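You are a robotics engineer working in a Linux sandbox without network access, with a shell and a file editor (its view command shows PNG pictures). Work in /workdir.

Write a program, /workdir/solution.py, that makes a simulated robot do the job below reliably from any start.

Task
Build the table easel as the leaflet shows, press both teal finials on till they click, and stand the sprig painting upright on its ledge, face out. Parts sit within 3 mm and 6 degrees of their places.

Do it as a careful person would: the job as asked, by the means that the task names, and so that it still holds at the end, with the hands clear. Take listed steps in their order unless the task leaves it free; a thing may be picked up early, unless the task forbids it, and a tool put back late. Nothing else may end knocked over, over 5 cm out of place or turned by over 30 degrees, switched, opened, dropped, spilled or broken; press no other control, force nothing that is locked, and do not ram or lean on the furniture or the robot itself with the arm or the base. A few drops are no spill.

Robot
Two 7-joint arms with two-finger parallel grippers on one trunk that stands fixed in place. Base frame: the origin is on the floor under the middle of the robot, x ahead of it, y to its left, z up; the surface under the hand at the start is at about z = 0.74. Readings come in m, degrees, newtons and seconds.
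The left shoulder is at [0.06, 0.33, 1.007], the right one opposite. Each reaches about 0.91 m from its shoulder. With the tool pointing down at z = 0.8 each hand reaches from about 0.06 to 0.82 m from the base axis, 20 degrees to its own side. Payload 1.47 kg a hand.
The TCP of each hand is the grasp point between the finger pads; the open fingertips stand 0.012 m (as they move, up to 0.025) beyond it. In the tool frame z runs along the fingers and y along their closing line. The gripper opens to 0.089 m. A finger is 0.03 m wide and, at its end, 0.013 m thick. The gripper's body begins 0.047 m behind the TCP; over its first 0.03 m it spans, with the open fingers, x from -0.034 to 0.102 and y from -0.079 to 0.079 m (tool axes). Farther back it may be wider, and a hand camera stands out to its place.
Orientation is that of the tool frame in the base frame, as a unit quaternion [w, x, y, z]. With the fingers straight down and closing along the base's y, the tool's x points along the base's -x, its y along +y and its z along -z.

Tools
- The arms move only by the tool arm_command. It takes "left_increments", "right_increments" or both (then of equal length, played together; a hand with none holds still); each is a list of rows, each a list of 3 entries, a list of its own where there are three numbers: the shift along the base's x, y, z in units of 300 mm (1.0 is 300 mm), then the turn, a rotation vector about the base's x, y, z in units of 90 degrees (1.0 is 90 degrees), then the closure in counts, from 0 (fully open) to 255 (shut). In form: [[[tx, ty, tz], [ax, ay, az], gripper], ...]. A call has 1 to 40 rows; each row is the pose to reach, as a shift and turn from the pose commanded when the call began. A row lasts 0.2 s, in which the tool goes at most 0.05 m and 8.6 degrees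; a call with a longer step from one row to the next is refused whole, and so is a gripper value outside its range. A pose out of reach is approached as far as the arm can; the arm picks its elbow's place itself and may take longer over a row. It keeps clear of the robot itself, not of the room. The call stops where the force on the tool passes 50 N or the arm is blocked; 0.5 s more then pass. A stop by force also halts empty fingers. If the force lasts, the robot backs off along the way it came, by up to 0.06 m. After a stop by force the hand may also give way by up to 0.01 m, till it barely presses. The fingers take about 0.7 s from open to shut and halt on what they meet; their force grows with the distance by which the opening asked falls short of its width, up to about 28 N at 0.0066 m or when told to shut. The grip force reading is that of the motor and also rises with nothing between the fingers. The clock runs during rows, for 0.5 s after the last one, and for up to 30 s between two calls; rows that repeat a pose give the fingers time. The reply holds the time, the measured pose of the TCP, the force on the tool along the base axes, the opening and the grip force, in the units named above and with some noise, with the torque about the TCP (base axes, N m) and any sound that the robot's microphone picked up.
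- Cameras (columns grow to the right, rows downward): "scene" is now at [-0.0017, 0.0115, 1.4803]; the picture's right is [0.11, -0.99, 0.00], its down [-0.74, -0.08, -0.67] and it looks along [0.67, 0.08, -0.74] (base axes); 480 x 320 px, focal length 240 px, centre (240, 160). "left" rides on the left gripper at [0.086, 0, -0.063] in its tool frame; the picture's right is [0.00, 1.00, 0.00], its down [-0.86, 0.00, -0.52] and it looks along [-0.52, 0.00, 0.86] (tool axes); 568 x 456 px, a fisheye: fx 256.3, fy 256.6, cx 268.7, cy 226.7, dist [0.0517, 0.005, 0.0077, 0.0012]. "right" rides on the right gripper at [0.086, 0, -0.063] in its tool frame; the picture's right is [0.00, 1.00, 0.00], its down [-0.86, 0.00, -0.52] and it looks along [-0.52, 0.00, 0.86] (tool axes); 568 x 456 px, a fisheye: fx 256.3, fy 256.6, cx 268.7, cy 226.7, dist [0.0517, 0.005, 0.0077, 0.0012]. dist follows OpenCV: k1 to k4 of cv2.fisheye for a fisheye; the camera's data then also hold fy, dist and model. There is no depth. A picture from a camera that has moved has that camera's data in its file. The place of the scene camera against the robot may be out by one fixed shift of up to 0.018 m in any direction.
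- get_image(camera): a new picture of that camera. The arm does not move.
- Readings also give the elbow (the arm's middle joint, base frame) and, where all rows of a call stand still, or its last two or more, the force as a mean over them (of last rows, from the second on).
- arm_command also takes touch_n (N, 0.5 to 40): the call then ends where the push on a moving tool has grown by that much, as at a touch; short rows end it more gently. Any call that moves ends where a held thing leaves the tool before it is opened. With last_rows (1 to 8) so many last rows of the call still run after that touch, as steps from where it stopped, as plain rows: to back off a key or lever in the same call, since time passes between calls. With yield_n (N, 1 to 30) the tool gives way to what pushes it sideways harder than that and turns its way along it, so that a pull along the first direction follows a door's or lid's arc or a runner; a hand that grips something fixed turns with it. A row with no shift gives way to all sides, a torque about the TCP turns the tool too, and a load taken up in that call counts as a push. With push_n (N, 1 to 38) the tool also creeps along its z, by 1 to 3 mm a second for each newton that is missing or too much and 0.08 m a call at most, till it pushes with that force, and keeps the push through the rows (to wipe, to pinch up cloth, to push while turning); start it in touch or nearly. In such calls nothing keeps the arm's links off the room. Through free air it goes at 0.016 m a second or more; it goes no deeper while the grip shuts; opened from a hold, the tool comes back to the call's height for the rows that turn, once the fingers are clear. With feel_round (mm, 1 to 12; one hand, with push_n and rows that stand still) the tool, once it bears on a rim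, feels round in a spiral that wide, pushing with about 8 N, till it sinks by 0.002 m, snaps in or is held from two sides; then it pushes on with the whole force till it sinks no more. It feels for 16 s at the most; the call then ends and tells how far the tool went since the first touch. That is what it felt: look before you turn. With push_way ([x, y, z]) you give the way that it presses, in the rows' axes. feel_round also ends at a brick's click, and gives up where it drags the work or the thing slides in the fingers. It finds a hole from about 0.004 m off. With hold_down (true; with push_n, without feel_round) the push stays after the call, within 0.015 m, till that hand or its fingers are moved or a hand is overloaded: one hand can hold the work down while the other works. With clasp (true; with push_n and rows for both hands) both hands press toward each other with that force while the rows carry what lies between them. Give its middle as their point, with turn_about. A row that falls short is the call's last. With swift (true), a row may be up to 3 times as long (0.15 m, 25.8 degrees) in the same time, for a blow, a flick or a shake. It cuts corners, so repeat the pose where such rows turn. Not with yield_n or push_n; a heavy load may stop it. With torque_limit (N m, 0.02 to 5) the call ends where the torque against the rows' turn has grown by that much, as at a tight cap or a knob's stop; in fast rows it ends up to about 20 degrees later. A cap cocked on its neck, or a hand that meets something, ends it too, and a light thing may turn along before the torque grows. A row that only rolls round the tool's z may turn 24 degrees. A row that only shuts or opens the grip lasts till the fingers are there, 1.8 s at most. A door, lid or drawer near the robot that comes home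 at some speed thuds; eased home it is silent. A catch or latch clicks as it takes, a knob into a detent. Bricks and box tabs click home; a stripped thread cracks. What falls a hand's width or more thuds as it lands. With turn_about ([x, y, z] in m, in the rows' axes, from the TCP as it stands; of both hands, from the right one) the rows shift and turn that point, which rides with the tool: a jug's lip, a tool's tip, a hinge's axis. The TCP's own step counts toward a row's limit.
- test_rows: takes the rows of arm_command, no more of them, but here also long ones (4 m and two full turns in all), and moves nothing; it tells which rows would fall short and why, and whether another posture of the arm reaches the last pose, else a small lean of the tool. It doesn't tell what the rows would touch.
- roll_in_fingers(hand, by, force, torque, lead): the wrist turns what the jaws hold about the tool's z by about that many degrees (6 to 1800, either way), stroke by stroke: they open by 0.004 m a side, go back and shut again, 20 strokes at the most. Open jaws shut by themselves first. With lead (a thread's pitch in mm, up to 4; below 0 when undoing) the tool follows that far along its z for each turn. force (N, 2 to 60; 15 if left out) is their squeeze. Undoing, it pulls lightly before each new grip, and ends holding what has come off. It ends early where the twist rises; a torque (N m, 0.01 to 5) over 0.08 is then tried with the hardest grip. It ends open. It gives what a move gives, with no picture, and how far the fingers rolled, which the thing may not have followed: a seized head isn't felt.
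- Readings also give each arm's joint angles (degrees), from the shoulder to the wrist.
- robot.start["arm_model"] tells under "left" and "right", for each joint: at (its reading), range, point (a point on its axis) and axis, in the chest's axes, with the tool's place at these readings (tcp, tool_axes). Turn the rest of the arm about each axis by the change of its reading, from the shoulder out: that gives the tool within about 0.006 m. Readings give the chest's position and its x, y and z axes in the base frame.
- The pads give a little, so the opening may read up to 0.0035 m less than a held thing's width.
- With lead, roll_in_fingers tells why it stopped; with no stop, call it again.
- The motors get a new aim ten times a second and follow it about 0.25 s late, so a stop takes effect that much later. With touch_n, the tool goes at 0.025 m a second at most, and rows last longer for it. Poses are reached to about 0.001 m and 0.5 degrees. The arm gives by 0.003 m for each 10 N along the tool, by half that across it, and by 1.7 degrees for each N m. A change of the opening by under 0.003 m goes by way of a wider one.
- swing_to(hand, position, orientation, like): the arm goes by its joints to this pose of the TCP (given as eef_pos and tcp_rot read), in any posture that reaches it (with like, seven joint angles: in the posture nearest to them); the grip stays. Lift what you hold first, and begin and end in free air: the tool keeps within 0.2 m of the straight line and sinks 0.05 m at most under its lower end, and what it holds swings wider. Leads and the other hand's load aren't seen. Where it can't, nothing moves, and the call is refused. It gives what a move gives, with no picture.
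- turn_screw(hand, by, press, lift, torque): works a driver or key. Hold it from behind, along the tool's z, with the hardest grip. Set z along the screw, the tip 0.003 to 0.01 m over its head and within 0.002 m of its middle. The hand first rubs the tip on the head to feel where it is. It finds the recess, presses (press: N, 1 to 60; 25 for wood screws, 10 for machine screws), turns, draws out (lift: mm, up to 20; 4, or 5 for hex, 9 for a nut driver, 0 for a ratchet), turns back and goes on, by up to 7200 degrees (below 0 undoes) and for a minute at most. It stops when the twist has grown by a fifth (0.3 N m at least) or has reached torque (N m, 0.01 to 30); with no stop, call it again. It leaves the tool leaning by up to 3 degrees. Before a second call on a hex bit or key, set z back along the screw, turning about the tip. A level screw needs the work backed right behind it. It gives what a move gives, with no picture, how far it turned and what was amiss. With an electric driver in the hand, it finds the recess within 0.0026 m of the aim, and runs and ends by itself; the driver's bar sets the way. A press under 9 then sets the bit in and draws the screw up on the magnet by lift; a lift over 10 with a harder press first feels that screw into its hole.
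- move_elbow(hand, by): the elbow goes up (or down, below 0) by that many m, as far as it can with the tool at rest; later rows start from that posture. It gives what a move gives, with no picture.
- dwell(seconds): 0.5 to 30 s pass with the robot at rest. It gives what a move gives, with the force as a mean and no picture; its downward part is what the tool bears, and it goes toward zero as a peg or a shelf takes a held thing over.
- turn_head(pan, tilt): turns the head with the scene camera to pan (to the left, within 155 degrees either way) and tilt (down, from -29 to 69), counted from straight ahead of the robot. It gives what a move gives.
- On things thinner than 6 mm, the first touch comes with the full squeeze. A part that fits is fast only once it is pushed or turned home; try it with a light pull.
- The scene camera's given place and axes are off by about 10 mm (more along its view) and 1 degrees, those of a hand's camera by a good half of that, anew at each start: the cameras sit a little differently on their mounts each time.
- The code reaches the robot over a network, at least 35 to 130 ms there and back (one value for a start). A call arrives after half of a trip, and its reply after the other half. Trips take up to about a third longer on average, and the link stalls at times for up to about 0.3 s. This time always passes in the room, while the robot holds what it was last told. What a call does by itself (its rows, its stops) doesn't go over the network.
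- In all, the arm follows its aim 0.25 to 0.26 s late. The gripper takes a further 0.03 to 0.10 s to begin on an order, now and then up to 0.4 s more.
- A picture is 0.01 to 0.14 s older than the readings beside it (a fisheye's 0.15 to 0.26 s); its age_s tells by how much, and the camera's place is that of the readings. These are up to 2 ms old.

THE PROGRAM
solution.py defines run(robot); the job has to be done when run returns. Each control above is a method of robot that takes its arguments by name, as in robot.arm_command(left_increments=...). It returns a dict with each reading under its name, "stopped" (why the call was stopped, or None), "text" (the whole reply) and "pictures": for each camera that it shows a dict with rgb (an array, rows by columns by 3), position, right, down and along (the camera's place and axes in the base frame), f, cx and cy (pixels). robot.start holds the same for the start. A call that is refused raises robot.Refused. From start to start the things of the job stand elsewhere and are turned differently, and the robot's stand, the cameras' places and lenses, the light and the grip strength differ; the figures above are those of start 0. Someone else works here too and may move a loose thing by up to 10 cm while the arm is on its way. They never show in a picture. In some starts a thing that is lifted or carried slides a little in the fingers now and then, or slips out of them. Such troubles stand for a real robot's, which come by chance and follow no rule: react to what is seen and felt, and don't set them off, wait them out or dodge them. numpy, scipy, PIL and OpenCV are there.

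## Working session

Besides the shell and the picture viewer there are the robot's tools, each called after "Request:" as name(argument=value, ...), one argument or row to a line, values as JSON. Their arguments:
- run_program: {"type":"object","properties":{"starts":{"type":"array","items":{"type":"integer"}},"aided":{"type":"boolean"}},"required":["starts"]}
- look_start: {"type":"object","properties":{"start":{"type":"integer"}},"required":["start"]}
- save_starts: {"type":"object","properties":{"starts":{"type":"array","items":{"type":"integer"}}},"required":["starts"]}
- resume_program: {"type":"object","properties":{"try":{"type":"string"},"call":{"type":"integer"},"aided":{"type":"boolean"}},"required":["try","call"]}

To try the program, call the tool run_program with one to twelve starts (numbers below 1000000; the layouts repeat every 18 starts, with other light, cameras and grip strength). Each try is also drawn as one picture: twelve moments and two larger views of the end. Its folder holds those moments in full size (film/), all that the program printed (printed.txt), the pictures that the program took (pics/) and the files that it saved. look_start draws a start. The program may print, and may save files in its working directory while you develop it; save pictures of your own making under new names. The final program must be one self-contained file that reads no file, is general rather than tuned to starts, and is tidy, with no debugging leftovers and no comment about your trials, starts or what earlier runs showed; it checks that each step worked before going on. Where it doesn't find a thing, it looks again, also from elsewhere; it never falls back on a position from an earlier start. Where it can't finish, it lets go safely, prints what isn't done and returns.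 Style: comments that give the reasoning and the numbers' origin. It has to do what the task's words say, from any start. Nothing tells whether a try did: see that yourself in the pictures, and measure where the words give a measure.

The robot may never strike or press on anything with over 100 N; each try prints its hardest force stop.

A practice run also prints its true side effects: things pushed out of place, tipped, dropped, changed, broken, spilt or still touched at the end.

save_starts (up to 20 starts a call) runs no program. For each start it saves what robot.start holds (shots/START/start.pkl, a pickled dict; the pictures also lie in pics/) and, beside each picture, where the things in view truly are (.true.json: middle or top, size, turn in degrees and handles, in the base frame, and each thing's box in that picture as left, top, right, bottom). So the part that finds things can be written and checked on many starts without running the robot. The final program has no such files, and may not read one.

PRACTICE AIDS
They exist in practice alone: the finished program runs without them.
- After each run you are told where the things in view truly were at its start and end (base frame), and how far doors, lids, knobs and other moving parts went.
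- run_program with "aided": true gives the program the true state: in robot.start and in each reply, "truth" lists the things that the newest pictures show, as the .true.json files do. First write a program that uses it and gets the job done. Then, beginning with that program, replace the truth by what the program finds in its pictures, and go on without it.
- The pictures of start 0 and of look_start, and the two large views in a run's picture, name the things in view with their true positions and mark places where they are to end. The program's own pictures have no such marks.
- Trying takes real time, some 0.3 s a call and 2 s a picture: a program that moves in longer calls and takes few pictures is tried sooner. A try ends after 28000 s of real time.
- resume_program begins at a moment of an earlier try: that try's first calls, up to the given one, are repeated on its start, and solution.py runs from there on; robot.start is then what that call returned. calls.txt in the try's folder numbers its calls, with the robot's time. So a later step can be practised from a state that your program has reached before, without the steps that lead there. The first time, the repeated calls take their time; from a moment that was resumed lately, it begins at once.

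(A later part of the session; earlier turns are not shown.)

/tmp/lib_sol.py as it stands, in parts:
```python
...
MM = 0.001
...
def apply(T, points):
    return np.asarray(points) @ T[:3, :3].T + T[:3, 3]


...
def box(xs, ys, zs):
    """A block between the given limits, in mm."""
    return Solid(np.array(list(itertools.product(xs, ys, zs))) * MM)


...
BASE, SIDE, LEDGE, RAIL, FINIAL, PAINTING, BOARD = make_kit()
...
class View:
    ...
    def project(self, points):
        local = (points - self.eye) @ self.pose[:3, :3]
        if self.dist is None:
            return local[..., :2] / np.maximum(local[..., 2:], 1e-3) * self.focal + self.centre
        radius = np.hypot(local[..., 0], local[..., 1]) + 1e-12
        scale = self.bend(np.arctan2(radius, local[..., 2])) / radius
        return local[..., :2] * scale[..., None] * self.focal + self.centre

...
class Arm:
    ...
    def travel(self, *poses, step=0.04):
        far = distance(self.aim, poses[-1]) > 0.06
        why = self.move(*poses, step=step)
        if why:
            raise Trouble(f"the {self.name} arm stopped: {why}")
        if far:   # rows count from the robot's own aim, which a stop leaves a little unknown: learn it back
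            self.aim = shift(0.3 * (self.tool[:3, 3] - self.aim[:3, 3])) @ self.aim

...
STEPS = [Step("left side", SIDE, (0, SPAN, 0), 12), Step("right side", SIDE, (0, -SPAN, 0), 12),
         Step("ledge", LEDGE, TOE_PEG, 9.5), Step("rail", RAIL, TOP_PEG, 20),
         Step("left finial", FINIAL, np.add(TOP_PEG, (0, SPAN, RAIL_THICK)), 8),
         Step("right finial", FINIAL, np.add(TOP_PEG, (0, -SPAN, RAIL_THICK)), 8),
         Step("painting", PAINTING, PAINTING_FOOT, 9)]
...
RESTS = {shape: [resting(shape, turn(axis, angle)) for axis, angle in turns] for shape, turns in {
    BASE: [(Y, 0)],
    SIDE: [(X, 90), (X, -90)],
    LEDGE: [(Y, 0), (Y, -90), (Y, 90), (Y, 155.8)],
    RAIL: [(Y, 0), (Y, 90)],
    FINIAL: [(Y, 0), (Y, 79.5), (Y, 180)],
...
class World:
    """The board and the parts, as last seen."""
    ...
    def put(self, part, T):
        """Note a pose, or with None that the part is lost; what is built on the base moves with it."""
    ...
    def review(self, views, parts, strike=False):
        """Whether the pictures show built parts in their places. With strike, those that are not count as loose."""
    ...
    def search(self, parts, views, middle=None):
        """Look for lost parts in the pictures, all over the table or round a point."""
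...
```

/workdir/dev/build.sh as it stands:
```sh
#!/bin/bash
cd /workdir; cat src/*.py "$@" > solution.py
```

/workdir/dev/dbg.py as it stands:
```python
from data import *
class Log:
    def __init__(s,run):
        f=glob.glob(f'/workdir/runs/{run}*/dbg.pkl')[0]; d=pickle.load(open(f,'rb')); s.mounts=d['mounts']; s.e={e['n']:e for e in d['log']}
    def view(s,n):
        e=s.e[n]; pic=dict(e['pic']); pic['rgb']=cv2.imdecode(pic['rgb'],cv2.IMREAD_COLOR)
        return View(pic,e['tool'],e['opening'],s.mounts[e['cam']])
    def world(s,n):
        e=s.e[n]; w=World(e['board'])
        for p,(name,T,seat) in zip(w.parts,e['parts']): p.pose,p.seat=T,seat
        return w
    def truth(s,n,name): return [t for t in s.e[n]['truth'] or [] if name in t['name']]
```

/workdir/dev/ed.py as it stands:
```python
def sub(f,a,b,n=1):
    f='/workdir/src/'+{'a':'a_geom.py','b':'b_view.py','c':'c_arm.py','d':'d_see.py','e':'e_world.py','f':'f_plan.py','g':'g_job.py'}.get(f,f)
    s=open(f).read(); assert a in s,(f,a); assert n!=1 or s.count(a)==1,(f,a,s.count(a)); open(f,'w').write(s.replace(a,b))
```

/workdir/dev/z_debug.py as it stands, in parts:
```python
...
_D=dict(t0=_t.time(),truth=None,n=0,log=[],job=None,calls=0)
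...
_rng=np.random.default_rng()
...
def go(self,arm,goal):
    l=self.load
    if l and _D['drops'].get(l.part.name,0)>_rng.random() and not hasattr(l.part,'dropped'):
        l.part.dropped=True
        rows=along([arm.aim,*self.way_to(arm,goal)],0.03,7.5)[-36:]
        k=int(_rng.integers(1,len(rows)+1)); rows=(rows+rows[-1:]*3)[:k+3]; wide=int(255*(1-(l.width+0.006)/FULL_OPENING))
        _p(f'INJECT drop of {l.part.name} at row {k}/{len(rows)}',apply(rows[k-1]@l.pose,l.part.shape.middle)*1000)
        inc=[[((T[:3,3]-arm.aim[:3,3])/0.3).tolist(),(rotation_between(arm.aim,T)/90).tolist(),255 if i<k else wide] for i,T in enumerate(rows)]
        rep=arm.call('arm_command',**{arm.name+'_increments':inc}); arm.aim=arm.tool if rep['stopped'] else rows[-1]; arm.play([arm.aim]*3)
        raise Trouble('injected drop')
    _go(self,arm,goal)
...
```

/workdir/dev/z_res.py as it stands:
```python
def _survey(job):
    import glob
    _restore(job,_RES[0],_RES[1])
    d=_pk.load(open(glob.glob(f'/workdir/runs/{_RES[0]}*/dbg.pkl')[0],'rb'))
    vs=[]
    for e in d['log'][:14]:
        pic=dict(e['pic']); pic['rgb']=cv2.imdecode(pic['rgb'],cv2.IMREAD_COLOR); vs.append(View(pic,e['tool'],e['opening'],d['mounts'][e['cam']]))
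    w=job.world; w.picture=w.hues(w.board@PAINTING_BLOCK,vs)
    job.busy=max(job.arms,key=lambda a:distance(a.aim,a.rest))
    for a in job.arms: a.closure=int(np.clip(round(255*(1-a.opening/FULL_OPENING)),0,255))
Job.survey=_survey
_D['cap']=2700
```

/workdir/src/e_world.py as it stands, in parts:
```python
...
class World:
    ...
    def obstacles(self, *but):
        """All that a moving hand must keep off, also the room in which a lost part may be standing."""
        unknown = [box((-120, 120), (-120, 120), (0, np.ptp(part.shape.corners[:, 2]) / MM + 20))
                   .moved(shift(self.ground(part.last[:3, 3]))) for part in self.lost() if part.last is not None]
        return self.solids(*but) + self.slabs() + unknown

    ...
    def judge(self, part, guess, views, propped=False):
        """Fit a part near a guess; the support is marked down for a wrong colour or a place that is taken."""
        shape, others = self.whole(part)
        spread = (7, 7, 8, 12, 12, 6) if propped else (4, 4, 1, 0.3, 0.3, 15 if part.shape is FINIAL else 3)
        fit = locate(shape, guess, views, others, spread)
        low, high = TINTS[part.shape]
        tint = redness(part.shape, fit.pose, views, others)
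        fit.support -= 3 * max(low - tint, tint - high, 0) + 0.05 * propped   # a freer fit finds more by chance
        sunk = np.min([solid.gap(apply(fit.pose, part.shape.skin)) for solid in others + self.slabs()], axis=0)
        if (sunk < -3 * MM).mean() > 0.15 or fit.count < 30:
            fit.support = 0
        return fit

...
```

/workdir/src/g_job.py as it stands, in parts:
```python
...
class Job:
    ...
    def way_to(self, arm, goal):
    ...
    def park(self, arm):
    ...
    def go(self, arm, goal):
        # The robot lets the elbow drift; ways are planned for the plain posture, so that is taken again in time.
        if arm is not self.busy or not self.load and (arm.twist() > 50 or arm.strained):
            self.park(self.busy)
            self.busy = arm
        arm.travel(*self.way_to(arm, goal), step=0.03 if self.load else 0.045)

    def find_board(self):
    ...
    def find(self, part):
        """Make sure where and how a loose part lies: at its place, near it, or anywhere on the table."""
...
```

View /workdir/runs/037_start37/film.png

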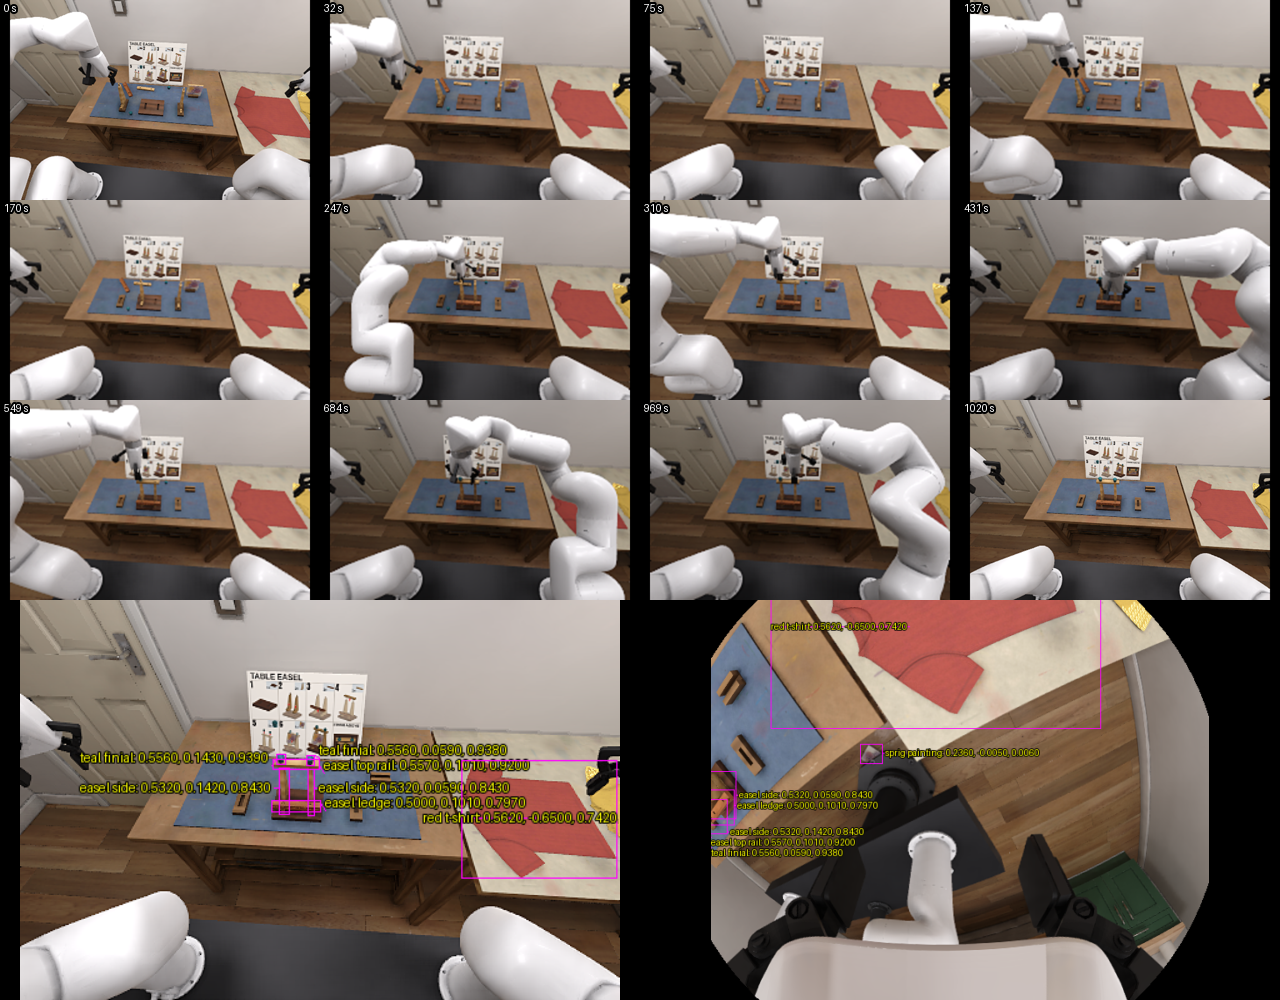

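```bash
cd /workdir; cat > /tmp/st.py <<'E'
import glob,re,collections
C=collections.Counter(); S=collections.defaultdict(list)
for d in sorted(glob.glob('runs/0[23]*_start*')):
    try: L=open(d+'/log.txt').read().splitlines()
    except: continue
    part=None
    for l in L:
        m=re.search(r'pick (\w+) ',l)
        if m: part=m.group(1)
        if 'gripped' in l: C[part]+=1
        if 'INJECT' in l: C[part]-=1; part='inj'
        m=re.search(r'track (\w+) in hand s=(\S+) n=\d+ d=\[(.*?)\] r=\[(.*?)\]',l)
        if m:
            v=[float(x) for x in m.group(3).split()]
            if max(map(abs,v))>2.5: S[m.group(1)].append((d[5:],v))
        if 'held thing left' in l and 'STOPPED' in l and part!='inj': S[part].append((d[5:],'OUT '+l[l.find('row'):][:7]))
        if 'slipped out' in l and part!='inj': S[part].append((d[5:],'OUT(seen)'))
for p in C: print(p,C[p],*S[p],sep='\n   ')
E
python3 /tmp/st.py; grep -h "confirm .* True" runs/03*/log.txt | awk '{print $5,$7}' | sort | awk '{a[$1]=a[$1]" "$2} END{for(k in a) print k,substr(a[k],1,80)}'
```

```text
side
   45
   ('024_start26', [-3.0, 0.1, 4.7])
   ('024_start26', [-1.1, 0.1, 27.7])
   ('024_start26', [-0.3, 0.3, 11.9])
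   ('024_start26', [0.8, 0.1, 4.6])
   ('024_start26', [4.3, 0.5, 0.6])
   ('031_start30', 'OUT row 9 (')
   ('031_start30', 'OUT row 15 ')
   ('031_start30', 'OUT row 8 (')
   ('031_start31', [0.2, -0.0, 23.9])
   ('031_start31', [0.0, 0.2, 5.1])
   ('031_start31', [-3.6, 0.1, 9.2])
   ('031_start34', [0.5, 0.4, 5.4])
   ('031_start35', 'OUT row 10 ')
ledge
   15
   ('024_start20', 'OUT row 8 (')
rail
   13
finial
   26
   ('024_start23', [1.9, 0.7, -2.7])
   ('024_start29', 'OUT row 9 (')
painting
   12
   ('024_start18', [0.3, -0.1, 10.3])
   ('024_start18', [-1.5, -0.3, 7.8])
   ('024_start18', [0.6, 0.0, -5.0])
   ('031_start34', 'OUT row 17 ')
side  0.74 0.75 0.77 0.81 0.81 0.84
ledge  0.76 0.77 0.79 0.80 0.80 0.81 0.81 0.81 0.81 0.81 0.82 0.82 0.83 0.83 0.83
painting  0.52 0.79 0.80 0.82
finial  0.53 0.60 0.62 0.62 0.63 0.63 0.68 0.71 0.71 0.71 0.71 0.72 0.73 0.75 0.76
rail  0.77 0.94 0.94 0.95 0.95 0.98 0.98
```

```bash
cd /workdir; sed -n '/^# -* the kit/,$p' src/a_geom.py | head -150; grep -n "^def \|^class \|^# ---" src/a_geom.py src/b_view.py src/d_see.py | cut -c1-140
```

```text
src/a_geom.py:28:class Trouble(Exception):
src/a_geom.py:33:# ---------------------------------------------------------------- poses
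src/a_geom.py:35:def pose(rotation=np.eye(3), position=(0, 0, 0)):
src/a_geom.py:41:def shift(*offset):
src/a_geom.py:45:def turn(axis, degrees):
src/a_geom.py:49:def about(point, T):
src/a_geom.py:54:def inverse(T):
src/a_geom.py:58:def apply(T, points):
src/a_geom.py:62:def unit(v):
src/a_geom.py:66:def rotation_between(A, B):
src/a_geom.py:71:def angle_between(A, B):
src/a_geom.py:75:def distance(A, B):
src/a_geom.py:79:def heading(T):
src/a_geom.py:83:def tilt(T):
src/a_geom.py:88:def level(position, yaw):
src/a_geom.py:92:def between(A, B, step, degrees):
src/a_geom.py:100:def along(poses, step, degrees):
src/a_geom.py:104:# ---------------------------------------------------------------- shapes
src/a_geom.py:106:class Solid:
src/a_geom.py:145:def box(xs, ys, zs):
src/a_geom.py:150:def prism(profile, ys):
src/a_geom.py:155:def ring(x, y, z, radius, count=16):
src/a_geom.py:160:def rectangle(xs, ys, z):
src/a_geom.py:164:def loop(corners):
src/a_geom.py:168:def prism_edges(profile, half):
src/a_geom.py:173:class Shape:
src/a_geom.py:234:def make_kit():
src/a_geom.py:287:# ---------------------------------------------------------------- the gripper's shape
src/a_geom.py:292:def tip_reach(opening):
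src/a_geom.py:299:def hand_shape(opening_mm):
src/a_geom.py:326:def hand_at(opening):
src/a_geom.py:330:def clearance(points, solids, enough=0.03):
src/b_view.py:1:# ---------------------------------------------------------------- pictures
src/b_view.py:3:class View:
src/b_view.py:98:def firmness(slope):
src/b_view.py:102:def edge_maps(image):
src/b_view.py:114:def widen(maps, reach):
src/b_view.py:121:def direction_bin(dx, dy):
src/d_see.py:1:# ---------------------------------------------------------------- calibration
src/d_see.py:3:def ground_grid(low, high, step):
src/d_see.py:9:def match_patches(views, grid, reach):
src/d_see.py:40:def calibrate(views, height):
src/d_see.py:75:# ---------------------------------------------------------------- fitting a part to pictures
src/d_see.py:77:def moves(steps, frame):
src/d_see.py:84:def visible_edges(shape, T, views, others):
src/d_see.py:100:def rate(poses, edges, reach):
src/d_see.py:115:def nearest_edges(view, places, tangents, reach):
src/d_see.py:134:class Fit:
src/d_see.py:141:def edge_equations(view, T, points, tangents, reach, frames):
src/d_see.py:153:def refine(shape, T, views, others, guess, spread, frame):
src/d_see.py:169:def recalibrate(views, things, fixed):
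src/d_see.py:192:def locate(shape, guess, views, others, spread, frame=None):
src/d_see.py:220:def track(shape, guess, views, others, near, far, frame=None):
src/d_see.py:226:def redness(shape, T, views, others):
src/d_see.py:238:# ---------------------------------------------------------------- searching the table
src/d_see.py:240:def peaks(scores, count, apart):
src/d_see.py:250:class Sweep:
src/d_see.py:327:def strange_lines(view, known, table):
src/d_see.py:341:def lines_in_space(views, known, taken):
src/d_see.py:366:def poses_on_lines(shape, lines, views, taken, count):
```

```bash
cd /workdir; python3 - <<'E'
import sys; sys.path.insert(0,'dev')
from ed import sub
sub('e','''        if (sunk < -3 * MM).mean() > 0.15 or fit.count < 30:
''','''        fit.support -= 0.04 * np.clip(-sunk.min() / MM - 3.5, 0, 3)   # more than that is no error of measuring
        if (sunk < -3 * MM).mean() > 0.15 or fit.count < 30:
''')
sub('/workdir/dev/z_debug.py'[0:0]+'../dev/z_debug.py',"k=int(_rng.integers(1,len(rows)+1));","k=_D.get('row') or int(_rng.integers(1,len(rows)+1));")
E
cat > /tmp/cfg.py <<'E'
_RES=('031_start37',47); _D['drops']=dict(painting=1); _D['cap']=1300; _D['row']=6
_s0=Job.survey
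def _s1(job):
    _s0(job); w=job.world; f=[p for p in w.parts if p.shape is FINIAL and p.step is STEPS[5]][0]
    w.review=lambda views,parts,strike=False: World.review(w,views,[p for p in parts if p is not f],strike)
Job.survey=_s1
E
dev/build.sh dev/z_debug.py dev/z_res.py /tmp/cfg.py
cat > dev/show.sh <<'E'
#!/bin/bash
grep -v "track \(side\|finial\|rail\|ledge\|base\) s=0.[6-9]" /workdir/runs/$1*/log.txt | sed "s/truth:.*\(${2:-inting} [^;]*\);.*/truth: \1/; s/  */ /g" | grep -v "recover$\|audit$\|release$" | cut -c1-170
E
chmod +x dev/show.sh
```

```text
(no output)
```

Request:
resume_program(
  try="031_start37",
  call=163,
  aided=true,
)

```text
start 37: the program ran to its end; ended at 708 s after 90 calls; force stops 0; side effects: none; picture: runs/038_start37/film.png
truly, at the start (base frame, m): easel side middle [0.531, 0.29, 0.841], turned -90.0 degrees; easel side middle [0.532, -0.09, 0.841], turned -90.0 degrees; easel ledge middle [0.68, 0.302, 0.756], turned 34.0 degrees; easel top rail middle [0.7, 0.168, 0.752], turned -94.0 degrees; sprig painting middle [0.667, -0.18, 0.801], turned -90.0 degrees; teal finial middle [0.471, 0.228, 0.757], turned 158.0 degrees; teal finial middle [0.724, -0.005, 0.757], turned -130.0 degrees; red t-shirt middle [0.562, -0.65, 0.742]; easel base middle [0.532, 0.1, 0.755], turned -90.0 degrees; blue project board middle [0.592, 0.1, 0.754], turned -90.0 degrees
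truly, at the end (base frame, m): easel side middle [0.532, 0.142, 0.843], turned -90.0 degrees; easel side middle [0.532, 0.058, 0.843], turned -90.0 degrees; easel ledge middle [0.5, 0.101, 0.796], turned -90.0 degrees; easel top rail middle [0.557, 0.1, 0.92], turned -89.0 degrees; sprig painting middle [0.556, -0.249, 0.752], turned -122.0 degrees; teal finial middle [0.556, 0.143, 0.939], turned 170.0 degrees; teal finial middle [0.724, -0.005, 0.757], turned -130.0 degrees; red t-shirt middle [0.562, -0.65, 0.742]
INJECT drop of painting at row 6/9
Trying again: injected drop.
Trying again: the painting had to be pushed.
Trying again: the painting had to be pushed.
Trying again: the painting had to be pushed.
Trying again: the right arm has no clear way.
Trying again: the right arm has no clear way.
Trying again: the right arm has no clear way.
Stopped: the right arm has no clear way.
Not done: painting.
end, clock
```

```bash
cd /workdir; dev/show.sh 038 | head -90
```

```text
[1s c0 p0] STEP painting
[2s c0 p0] pick painting right at [ 666.7 -179.9 858.8] lean 0 roll -76 grasp [ 0. 0. 109.2] open 30 cost 0.1
[15s c3 p1] track painting s=0.77 n=88 d=[ 0.3 -0.1 -0.1] r=[ 0. 0. -0.3] 
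[23s c6 p2] track painting s=0.72 n=110 d=[ 0.2 -0.5 -0. ] r=[-0. 0. 0.2] 
[26s c7 p2] gripped w=12.2 dq=[-11. 1. 14. -0. -10. 1. 6.]
[30s c8 p2] INJECT drop of painting at row 6/9 [ 596.7 -127.4 879.5]
Trying again: injected drop.
[75s c19 p5] truth: inting [ 634. -119. 767.] y-111 t18
[75s c19 p5] find
[121s c25 p8] search 
 painting [ 679.5 -136.4 783.1] tilt 108 err [0.3 0.3 0.2] yaw -0.9
[150s c31 p11] confirm painting True 0.80 tilt 72 head -21 err [-0.4 0.6 1.8] yaw -0.3
[150s c31 p11] STEP painting
[150s c31 p11] regrasp
[152s c31 p11] dislodge
[154s c31 p11] push right way [-0.4 -0.9 0. ] len 120 at [659.9 -51.4 794.4] z [ 0. -0. -1.] y [ 0.9 -0.4 -0. ]
[154s c31 p11] push
[165s c34 p11] feel 5N -> False short by [ 0.5 -0.2 -0.2] F=[-0.2 0. -0.2] 
[175s c35 p11] feel 6N -> True short by [24.3 60.5 1.4] F=[1.3 0.6 3.8] 
Trying again: the painting had to be pushed.
[210s c43 p14] truth: inting [ 612. -166. 767.] y-120 t12
[210s c43 p14] find
[254s c49 p17] search 
 painting [ 637.9 -122.3 772.2] tilt 96 err [ 0.4 -0.1 -0.5] yaw 30.5
[293s c55 p20] confirm painting True 0.83 tilt 79 head 0 err [-0.1 -0.1 1.1] yaw 30.1
[293s c55 p20] STEP painting
[293s c55 p20] regrasp
[294s c55 p20] dislodge
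[296s c55 p20] push right way [-0.5 -0.9 0. ] len 100 at [ 648.2 -103.8 797.7] z [ 0. -0. -1.] y [ 0.9 -0.5 -0. ]
[296s c55 p20] push
[304s c58 p20] feel 5N -> False short by [-0.3 -0.1 0.5] F=[ 0.1 0.1 -1.8] 
Trying again: the painting had to be pushed.
[346s c67 p23] truth: inting [ 577. -215. 752.] y-122 t0
[346s c67 p23] find
[379s c73 p26] search 
 painting [ 620.5 -242.3 751.1] tilt 90 err [ 0.2 -0.3 -0.9] yaw 0.1
[399s c79 p29] confirm painting True 0.86 tilt 90 head 148 err [ 0.2 -0.4 -0.9] yaw 0.1
[399s c79 p29] STEP painting
[399s c79 p29] regrasp
[400s c79 p29] dislodge
[402s c79 p29] push right way [-0.5 -0.8 0. ] len 40 at [ 615.5 -154.4 774.3] z [-0. 0. -1.] y [ 0.8 -0.5 -0. ]
[402s c79 p29] push
[410s c82 p29] feel 5N -> False short by [-0.6 -0.2 -1.5] F=[-0.7 0.7 -0.4] 
Trying again: the painting had to be pushed.
Trying again: the right arm has no clear way.
Trying again: the right arm has no clear way.
Trying again: the right arm has no clear way.
Stopped: the right arm has no clear way.
Not done: painting.
[451s c90 p29] end, clock 707.5
```

```bash
cd /workdir; python3 - <<'E'
import sys; sys.path.insert(0,'dev')
from ed import sub
sub('e',"box((-120, 120), (-120, 120), (0, np.ptp(","box((-120, 120), (-120, 120), (-300, np.ptp(")
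sub('g','''        arm.travel(*self.way_to(arm, goal), step=0.03 if self.load else 0.045)
''','''        try:
            poses = self.way_to(arm, goal)
        except Trouble:
            if self.load:
                raise
            self.park(arm)
            poses = self.way_to(arm, goal)
        arm.travel(*poses, step=0.03 if self.load else 0.045)
''')
sub('../dev/z_res.py',"glob.glob(f'/workdir/runs/{_RES[0]}*/dbg.pkl')","glob.glob(f'/workdir/runs/{_RES[-1] if len(_RES)>2 else _RES[0]}*/dbg.pkl')")
E
tail -12 runs/038_start37/calls.txt | tr '\n' ';'
cat > /tmp/cfg.py <<'E'
_RES=('038_start37',29,'031_start37'); _D['cap']=1300
_s0=Job.survey
def _s1(job):
    _s0(job); w=job.world; f=[p for p in w.parts if p.shape is FINIAL and p.step is STEPS[5]][0]
    w.review=lambda views,parts,strike=False: World.review(w,views,[p for p in parts if p is not f],strike)
    w.put(w.painting,None)
Job.survey=_s1
E
dev/build.sh dev/z_debug.py dev/z_res.py /tmp/cfg.py
```

```text
242 663.6 s get_image;243 670.6 s arm_command;244 672.4 s arm_command;245 674.5 s arm_command;246 675.5 s arm_command;247 676.5 s arm_command;248 677.4 s arm_command;249 680.6 s arm_command;250 682.3 s arm_command;251 699.8 s arm_command;252 705.0 s arm_command;253 707.5 s swing_to;
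```

Request:
resume_program(
  try="038_start37",
  call=253,
  aided=true,
)

```text
start 37: the program ran to its end; ended at 1528 s after 269 calls; force stops 0; side effects: none; picture: runs/039_start37/film.png
truly, at the start (base frame, m): easel side middle [0.531, 0.29, 0.841], turned -90.0 degrees; easel side middle [0.532, -0.09, 0.841], turned -90.0 degrees; easel ledge middle [0.68, 0.302, 0.756], turned 34.0 degrees; easel top rail middle [0.7, 0.168, 0.752], turned -94.0 degrees; sprig painting middle [0.667, -0.18, 0.801], turned -90.0 degrees; teal finial middle [0.471, 0.228, 0.757], turned 158.0 degrees; teal finial middle [0.724, -0.005, 0.757], turned -130.0 degrees; red t-shirt middle [0.562, -0.65, 0.742]; easel base middle [0.532, 0.1, 0.755], turned -90.0 degrees; blue project board middle [0.592, 0.1, 0.754], turned -90.0 degrees
truly, at the end (base frame, m): easel side middle [0.532, 0.142, 0.843], turned -90.0 degrees; easel side middle [0.532, 0.058, 0.843], turned -90.0 degrees; easel ledge middle [0.5, 0.101, 0.796], turned -90.0 degrees; easel top rail middle [0.557, 0.1, 0.92], turned -89.0 degrees; sprig painting middle [0.518, 0.1, 0.848], turned -90.0 degrees; teal finial middle [0.556, 0.143, 0.939], turned 170.0 degrees; teal finial middle [0.724, -0.005, 0.757], turned -130.0 degrees; red t-shirt middle [0.562, -0.65, 0.742]
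Trying again: the fingers missed the painting.
Trying again: the painting had to be pushed.
Trying again: the painting had to be pushed.
Trying again: the painting had to be pushed.
Trying again: the right hand met something.
Trying again: the painting does not go into its place.
The easel is built and the painting stands on it.
end, clock
```

```bash
cd /workdir; dev/show.sh 039 | head -90
```

```text
[234s c0 p0] STEP painting
[234s c0 p0] find
[278s c9 p3] search 
 painting [ 548.1 -164.7 755.2] tilt 76 err [-0.6 -0.3 0.4] yaw -78.5
[312s c17 p6] confirm painting True 0.78 tilt 87 head -90 err [-0.5 -0.4 -0.1] yaw -77.9
[312s c17 p6] regrasp
[316s c17 p6] pick painting right at [ 528.3 -125.9 853.8] lean 46 roll 26 grasp [ 0.5 57.4 83.1] open 62 cost 7.3
[327s c20 p7] track painting s=0.94 n=163 d=[-0.4 0.2 -0.3] r=[ 0. 0. -0.] 
[333s c23 p8] track painting s=0.91 n=137 d=[ 0.2 -0.3 -0.3] r=[-0. 0. 0.] 
Trying again: the fingers missed the painting.
[383s c36 p11] truth: inting [ 555. -126. 764.] y-95 t167
[383s c36 p11] find
[423s c44 p14] search 
 painting [ 504. -121.8 766.6] tilt 91 err [-0.3 -0.3 1.5] yaw -84.8
[462s c52 p17] confirm painting True 0.78 tilt 89 head -90 err [-0. 0.1 0.7] yaw -84.8
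[462s c52 p17] STEP painting
[462s c52 p17] regrasp
[463s c52 p17] dislodge
[466s c52 p17] push left way [-0.1 -1. 0. ] len 60 at [561.2 -54.3 795.9] z [ 0. -0. -1.] y [-1. 0.1 0. ]
[466s c52 p17] push
[483s c56 p17] feel 5N -> False short by [-1.1 -1.3 1. ] F=[-1.8 0.8 -0.2] 
Trying again: the painting had to be pushed.
[520s c66 p20] truth: inting [ 553. -162. 752.] y-91 t180
[520s c66 p20] find
[565s c76 p23] search 
 painting [ 501.9 -161.3 751.1] tilt 90 err [-0.1 -0.1 -0.9] yaw 0.0
[591s c82 p26] confirm painting True 0.87 tilt 90 head -118 err [-0.1 -0.2 -1.9] yaw 63.5
[591s c82 p26] STEP painting
[591s c82 p26] regrasp
[592s c82 p26] dislodge
[598s c82 p26] push right way [-0.9 -0.5 0. ] len 100 at [ 626.7 -119.4 771.4] z [ 0. 0. -1.] y [ 0.5 -0.9 0. ]
[598s c82 p26] push
[604s c85 p26] feel 5N -> False short by [ 1. -0.5 -0.6] F=[ 0.7 -0.3 0.5] 
Trying again: the painting had to be pushed.
[657s c99 p29] truth: inting [ 470. -195. 752.] y-72 t180
[657s c99 p29] find
[685s c105 p32] search 
 painting [ 454.3 -146.9 751.1] tilt 90 err [-0.2 -0.4 -0.9] yaw 89.7
[706s c111 p35] confirm painting True 0.77 tilt 90 head -72 err [-0.1 -0.5 -1.9] yaw 89.7
[706s c111 p35] STEP painting
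[706s c111 p35] regrasp
[707s c111 p35] dislodge
[708s c111 p35] push right way [-1. -0.3 0. ] len 70 at [ 538.4 -173.4 772.6] z [ 0. 0. -1.] y [ 0.3 -1. -0. ]
[708s c111 p35] push
[713s c114 p35] feel 5N -> False short by [ 1.2 -0. -0.1] F=[-1.3 -0.4 0. ] 
Trying again: the painting had to be pushed.
[744s c124 p38] truth: inting [ 401. -215. 748.] y-72 t173
[744s c124 p38] find
[783s c130 p41] search 
 painting [ 353.3 -230.4 742.3] tilt 83 err [0.5 0.2 0.2] yaw -17.8
[809s c136 p44] confirm painting True 0.80 tilt 97 head 180 err [0.5 0. 0.9] yaw -18.5
[809s c136 p44] STEP painting
[809s c136 p44] regrasp
[819s c136 p44] pick painting right at [ 384.8 -214.7 834.1] lean 60 roll -71 grasp [ 0.5 2.1 108.4] open 62 cost 6.1
[832s c139 p45] track painting s=0.78 n=145 d=[ 0.2 -0.8 -0.2] r=[-0. 0. 0.1] 
[836s c142 p46] track painting s=0.89 n=76 d=[ 2.1 -1. 0.3] r=[ 0. 0. -0.2] 
[845s c145 p46] gripped w=12.8 dq=[ 21. -0. -21. 0. 0. -0. -0.]
[847s c146 p46] set_down
[868s c149 p47] track painting in hand s=0.44 n=68 d=[ 0.3 0.3 -0.2] r=[-0.1 0.1 0.2] err [ 1.6 0.6 12.8] yaw -0.1
[871s c150 p47] feel 6N -> True short by [-0.9 0.7 10.8] F=[0. 0.1 0.2] 
Trying again: the right hand met something.
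[873s c151 p48] track painting in hand s=0.49 n=68 d=[ 0. 0.7 -3.1] r=[-0.6 0. 0.5] err [ 0.8 -1.9 15. ] yaw -0.9
[873s c151 p48] set_down
[878s c153 p49] track painting in hand s=0.57 n=68 d=[-0. 0.5 0.2] r=[-0.7 -0.1 0.3] err [ 0.6 -0.8 14.7] yaw -0.4
[882s c155 p50] track painting in hand s=0.64 n=68 d=[ 0.2 0.3 -0.2] r=[-0.5 0.2 0.2] err [ 1. -1.3 15.1] yaw -0.5
[886s c158 p50] feel 5N -> True short by [ 0.1 0.3 27. ] F=[ 0.3 0.6 -0.7] 
[888s c159 p51] track painting in hand s=0.70 n=68 d=[ 0.4 0.4 -0.4] r=[-0.6 0.4 0.2] err [ 0.1 -2.1 15.6] yaw -0.0
[893s c162 p52] track painting in hand s=0.68 n=68 d=[ 0.3 0.3 -0.4] r=[-0.5 0.4 0.2] err [ 0.2 -2.3 15.2] yaw 0.3
[895s c163 p52] feel 5N -> True short by [ 0.1 0.2 26.4] F=[-0.8 -0.7 0. ] 
[898s c164 p53] track painting in hand s=0.68 n=68 d=[ 0.4 0.3 -0.4] r=[-0.4 0.4 0.2] err [-0.1 -2.1 15.4] yaw 0.3
[902s c167 p54] track painting in hand s=0.70 n=68 d=[ 0.4 0.3 -0.4] r=[-0.4 0.5 0.2] err [ 0.7 -2.4 15. ] yaw 0.3
[906s c169 p54] feel 5N -> True short by [ 0.6 -0. 27.5] F=[ 0.6 -0.5 0.4] 
[908s c170 p55] track painting in hand s=0.74 n=68 d=[-0.3 0.3 0.2] r=[-0.4 -0.2 0.2] err [-0.4 -1.4 15.4] yaw 0.3
[914s c173 p56] track painting in hand s=0.72 n=68 d=[ 0.2 0.4 -0.2] r=[-0.4 0.2 0.3] err [-0.2 -1.8 15.2] yaw 0.3
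[920s c178 p56] feel 5N -> True short by [ 0.6 -0.3 28.2] F=[ 0.4 -0.5 0.6] 
[923s c179 p57] track painting in hand s=0.49 n=68 d=[ 0. 0.2 -0. ] r=[-0.1 0.1 0.2] err [ 1.3 -1.6 15.6] yaw -0.2
[928s c182 p58] track painting in hand s=0.52 n=68 d=[ 0.3 0. -0.3] r=[0.1 0.3 0. ] err [ 0.8 -2.4 15.8] yaw -0.1
[930s c183 p58] feel 5N -> True short by [ 0.6 -0.4 26.6] F=[-0.9 -0.4 1.4] 
[933s c184 p59] track painting in hand s=0.53 n=68 d=[ 0.3 0. -0.3] r=[0.1 0.3 0. ] err [ 0.8 -2.3 15. ] yaw -0.2
[938s c187 p60] track painting in hand s=0.50 n=68 d=[ 0. 0.1 -0.1] r=[0. 0.1 0.1] err [ 0.7 -1.9 15.5] yaw -0.1
[941s c189 p60] feel 5N -> True short by [ 0.8 0.2 26.7] F=[ 0.1 -0.5 0.1] 
[944s c190 p61] track painting in hand s=0.52 n=68 d=[ 0.4 -0. -0.3] r=[ 0.2 0.4 -0. ] err [ 0.6 -2.3 15.2] yaw -0.2
[949s c193 p62] track painting in hand s=0.50 n=68 d=[ 0.2 0.2 -0.1] r=[0.4 0.3 0.2] err [ 0.2 -1.3 15.5] yaw 0.1
[951s c194 p62] feel 5N -> True short by [ 1.4 -0.7 26.7] F=[ 0.1 0. -0.2] 
[953s c195 p63] track painting in hand s=0.52 n=68 d=[ 0.2 0.7 -0.2] r=[0. 0.2 0.6] err [ 0.7 -1.3 15.4] yaw -0.0
[959s c198 p64] track painting in hand s=0.67 n=67 d=[ 0.3 0.3 -0.3] r=[-0.4 0.3 0.2] err [-0.1 -1.9 16.1] yaw -0.0
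[961s c199 p64] feel 5N -> True short by [ 0.6 -0.2 27.2] F=[-1.2 -0.2 0.4] 
[964s c200 p65] track painting in hand s=0.67 n=67 d=[ 0.4 0.4 -0.3] r=[-0.7 0.4 0.2] err [ 0.3 -2.4 15.3] yaw -0.1
[969s c203 p66] track painting in hand s=0.53 n=68 d=[ 0.3 -0. -0.3] r=[ 0. 0.3 -0. ] err [ 1. -1.9 15.6] yaw -0.1
[977s c206 p66] feel 5N -> True short by [-0. -1.2 26.7] F=[-1.1 -1.1 0.6] 
```

```bash
cd /workdir; dev/show.sh 039 | tail -32 | cut -c1-150; grep -n "^def draw" -A12 dev/data.py; grep -n "^def sheet" -A6 dev/data.py; cat > dev/pics.py <<'E'
"""python3 dev/pics.py run n1 n2 ...: the logged pictures with the believed parts drawn in"""
from dbg import *
L=Log(sys.argv[1]); ims=[]
SHP={s.name:s for s in RESTS}
for n in map(int,sys.argv[2:]):
    v=L.view(n); e=L.e[n]; im=cv2.imdecode(e['pic']['rgb'],cv2.IMREAD_COLOR).copy()
    things=[(SHP[a],T) for a,T,seat in e['parts'] if T is not None and seat is None and a!='base']+([(SHP[e['load'][0]],e['tool']@e['load'][1])] if e['load'] else [])
    for s,T in things:
        for p in v.project(apply(T,s.points)):
            if np.isfinite(p).all(): cv2.circle(im,(int(p[0]),int(p[1])),1,(0,255,0),-1)
    cv2.putText(im,str(n),(5,20),0,0.7,(255,255,0),2); ims.append(im)
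cols=min(3,len(ims)); ims+=[ims[0]*0]*(-len(ims)%cols)
cv2.imwrite('/tmp/p.png',np.vstack([np.hstack(ims[i:i+cols]) for i in range(0,len(ims),cols)])[...,::-1])
E
python3 dev/pics.py 039 7 8 45 46 47 50
```

```text
[953s c195 p63] track painting in hand s=0.52 n=68 d=[ 0.2 0.7 -0.2] r=[0. 0.2 0.6] err [ 0.7 -1.3 15.4] yaw -0.0
[959s c198 p64] track painting in hand s=0.67 n=67 d=[ 0.3 0.3 -0.3] r=[-0.4 0.3 0.2] err [-0.1 -1.9 16.1] yaw -0.0
[961s c199 p64] feel 5N -> True short by [ 0.6 -0.2 27.2] F=[-1.2 -0.2 0.4] 
[964s c200 p65] track painting in hand s=0.67 n=67 d=[ 0.4 0.4 -0.3] r=[-0.7 0.4 0.2] err [ 0.3 -2.4 15.3] yaw -0.1
[969s c203 p66] track painting in hand s=0.53 n=68 d=[ 0.3 -0. -0.3] r=[ 0. 0.3 -0. ] err [ 1. -1.9 15.6] yaw -0.1
[977s c206 p66] feel 5N -> True short by [-0. -1.2 26.7] F=[-1.1 -1.1 0.6] 
[980s c207 p67] track painting in hand s=0.46 n=68 d=[-0.2 1.1 0.1] r=[-0.9 -0.2 0.8] err [ 1.4 -1.4 15.3] yaw 0.0
[989s c210 p68] track painting in hand s=0.70 n=68 d=[ 0.3 0.4 -0.4] r=[-0.4 0.4 0.2] err [-0.6 -2.7 15.9] yaw 0.1
[995s c212 p68] feel 5N -> True short by [ 0.9 -0.4 27.5] F=[0. 0.1 1.3] 
[998s c213 p69] track painting in hand s=0.72 n=68 d=[-0.4 -0.2 0.4] r=[ 0.1 -0.3 -0.2] err [ 0.4 -1.1 15.6] yaw -0.1
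Trying again: the painting does not go into its place.
[1001s c214 p69] let_go
[1051s c228 p72] truth: inting [653. -50. 797.] y90 t90
[1051s c228 p72] find
[1073s c234 p75] search 
 painting [653.7 -50.3 745.1] tilt 0 err [ 0.7 -0.3 -0.9] yaw 0.0
[1097s c240 p78] confirm painting True 0.78 tilt 0 head 180 err [ 0.5 -0.3 -0.9] yaw -0.0
[1097s c240 p78] STEP painting
[1100s c240 p78] pick painting right at [653.5 -50.3 854.3] lean 0 roll 115 grasp [ 0. 0. 109.2] open 30 cost 0.4
[1110s c243 p79] track painting s=0.84 n=90 d=[-0. 0.5 0.1] r=[ 0. -0. 0.] 
[1116s c246 p80] track painting s=0.89 n=109 d=[-0.3 0.1 -0. ] r=[ 0. -0. 0.] 
[1119s c247 p80] gripped w=12.4 dq=[ 8. 1. -12. -0. 9. 1. -5.]
[1135s c251 p81] track painting in hand s=0.86 n=65 d=[-0.2 0.2 -0.2] r=[-0.2 -0.1 0.1] err [ 0. -0.9 0.1] yaw 0.0
[1140s c253 p82] track painting in hand s=0.83 n=65 d=[-0.2 0.3 -0.3] r=[-0.2 -0.1 0.1] err [ 0.7 -0.5 -0.7] yaw 0.0
[1144s c254 p82] feel 5N -> True short by [ 1.2 -0.5 7.5] F=[ 0.4 -0.4 0.4] 
[1144s c254 p82] tip_back
[1152s c257 p82] feel 5N -> False short by [ 0.9 -0.6 -0.1] F=[ 0.9 -0.7 0.9] 
[1158s c260 p83] track painting s=0.74 n=168 d=[-0.2 0.2 0.1] r=[ 0.3 -0.7 0.3] err [-0.9 -0.1 0.8] yaw 0.3
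[1183s c267 p86] track painting s=0.75 n=311 d=[ 0.2 -0.3 -0.1] r=[-0. -0.7 -0.2] err [-0.6 0. 0.7] yaw 0.0
[1184s c267 p86] truth: inting [518. 100. 848.] y-90 t72
The easel is built and the painting stands on it.
[1192s c269 p86] end, clock 1528.3
25:def draw(view,items,scale=3,box=None,gamma=0.75):
26-    im=(255*(np.clip(view.rgb,0,255)/255)**gamma).astype(np.uint8)
27-    im=cv2.resize(im,None,fx=scale,fy=scale,interpolation=cv2.INTER_CUBIC); allp=[]
28-    for sh,T in items:
29-        for v,p,t in visible_edges(sh,T,[view],[s for o,P in items if P is not T for s in o.at(P)]):
30-            uv=(view.project(apply(T,p))+0.5)*scale-0.5; allp.append(uv)
31-            for u in uv: cv2.circle(im,tuple(int(x) for x in np.rint(u*16)),12,(0,255,0),-1,cv2.LINE_AA,4)
32-    if box=='auto' and allp:
33-        a=allp[0]; l=np.maximum(a.min(0)-15*scale,0).astype(int); h=(a.max(0)+15*scale).astype(int); im=im[l[1]:h[1],l[0]:h[0]]
34-    elif box is not None and box!='auto': im=im[box[1]*scale:box[3]*scale,box[0]*scale:box[2]*scale]
35-    return im
36-def sheet(f,ims,width=1500):
37-    rows=[[]]
36:def sheet(f,ims,width=1500):
37-    rows=[[]]
38-    for im in ims:
39-        if sum(i.shape[1]+4 for i in rows[-1])+im.shape[1]>width and rows[-1]: rows.append([])
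40-        rows[-1].append(im)
41-    R=[]
42-    for r in rows:
```

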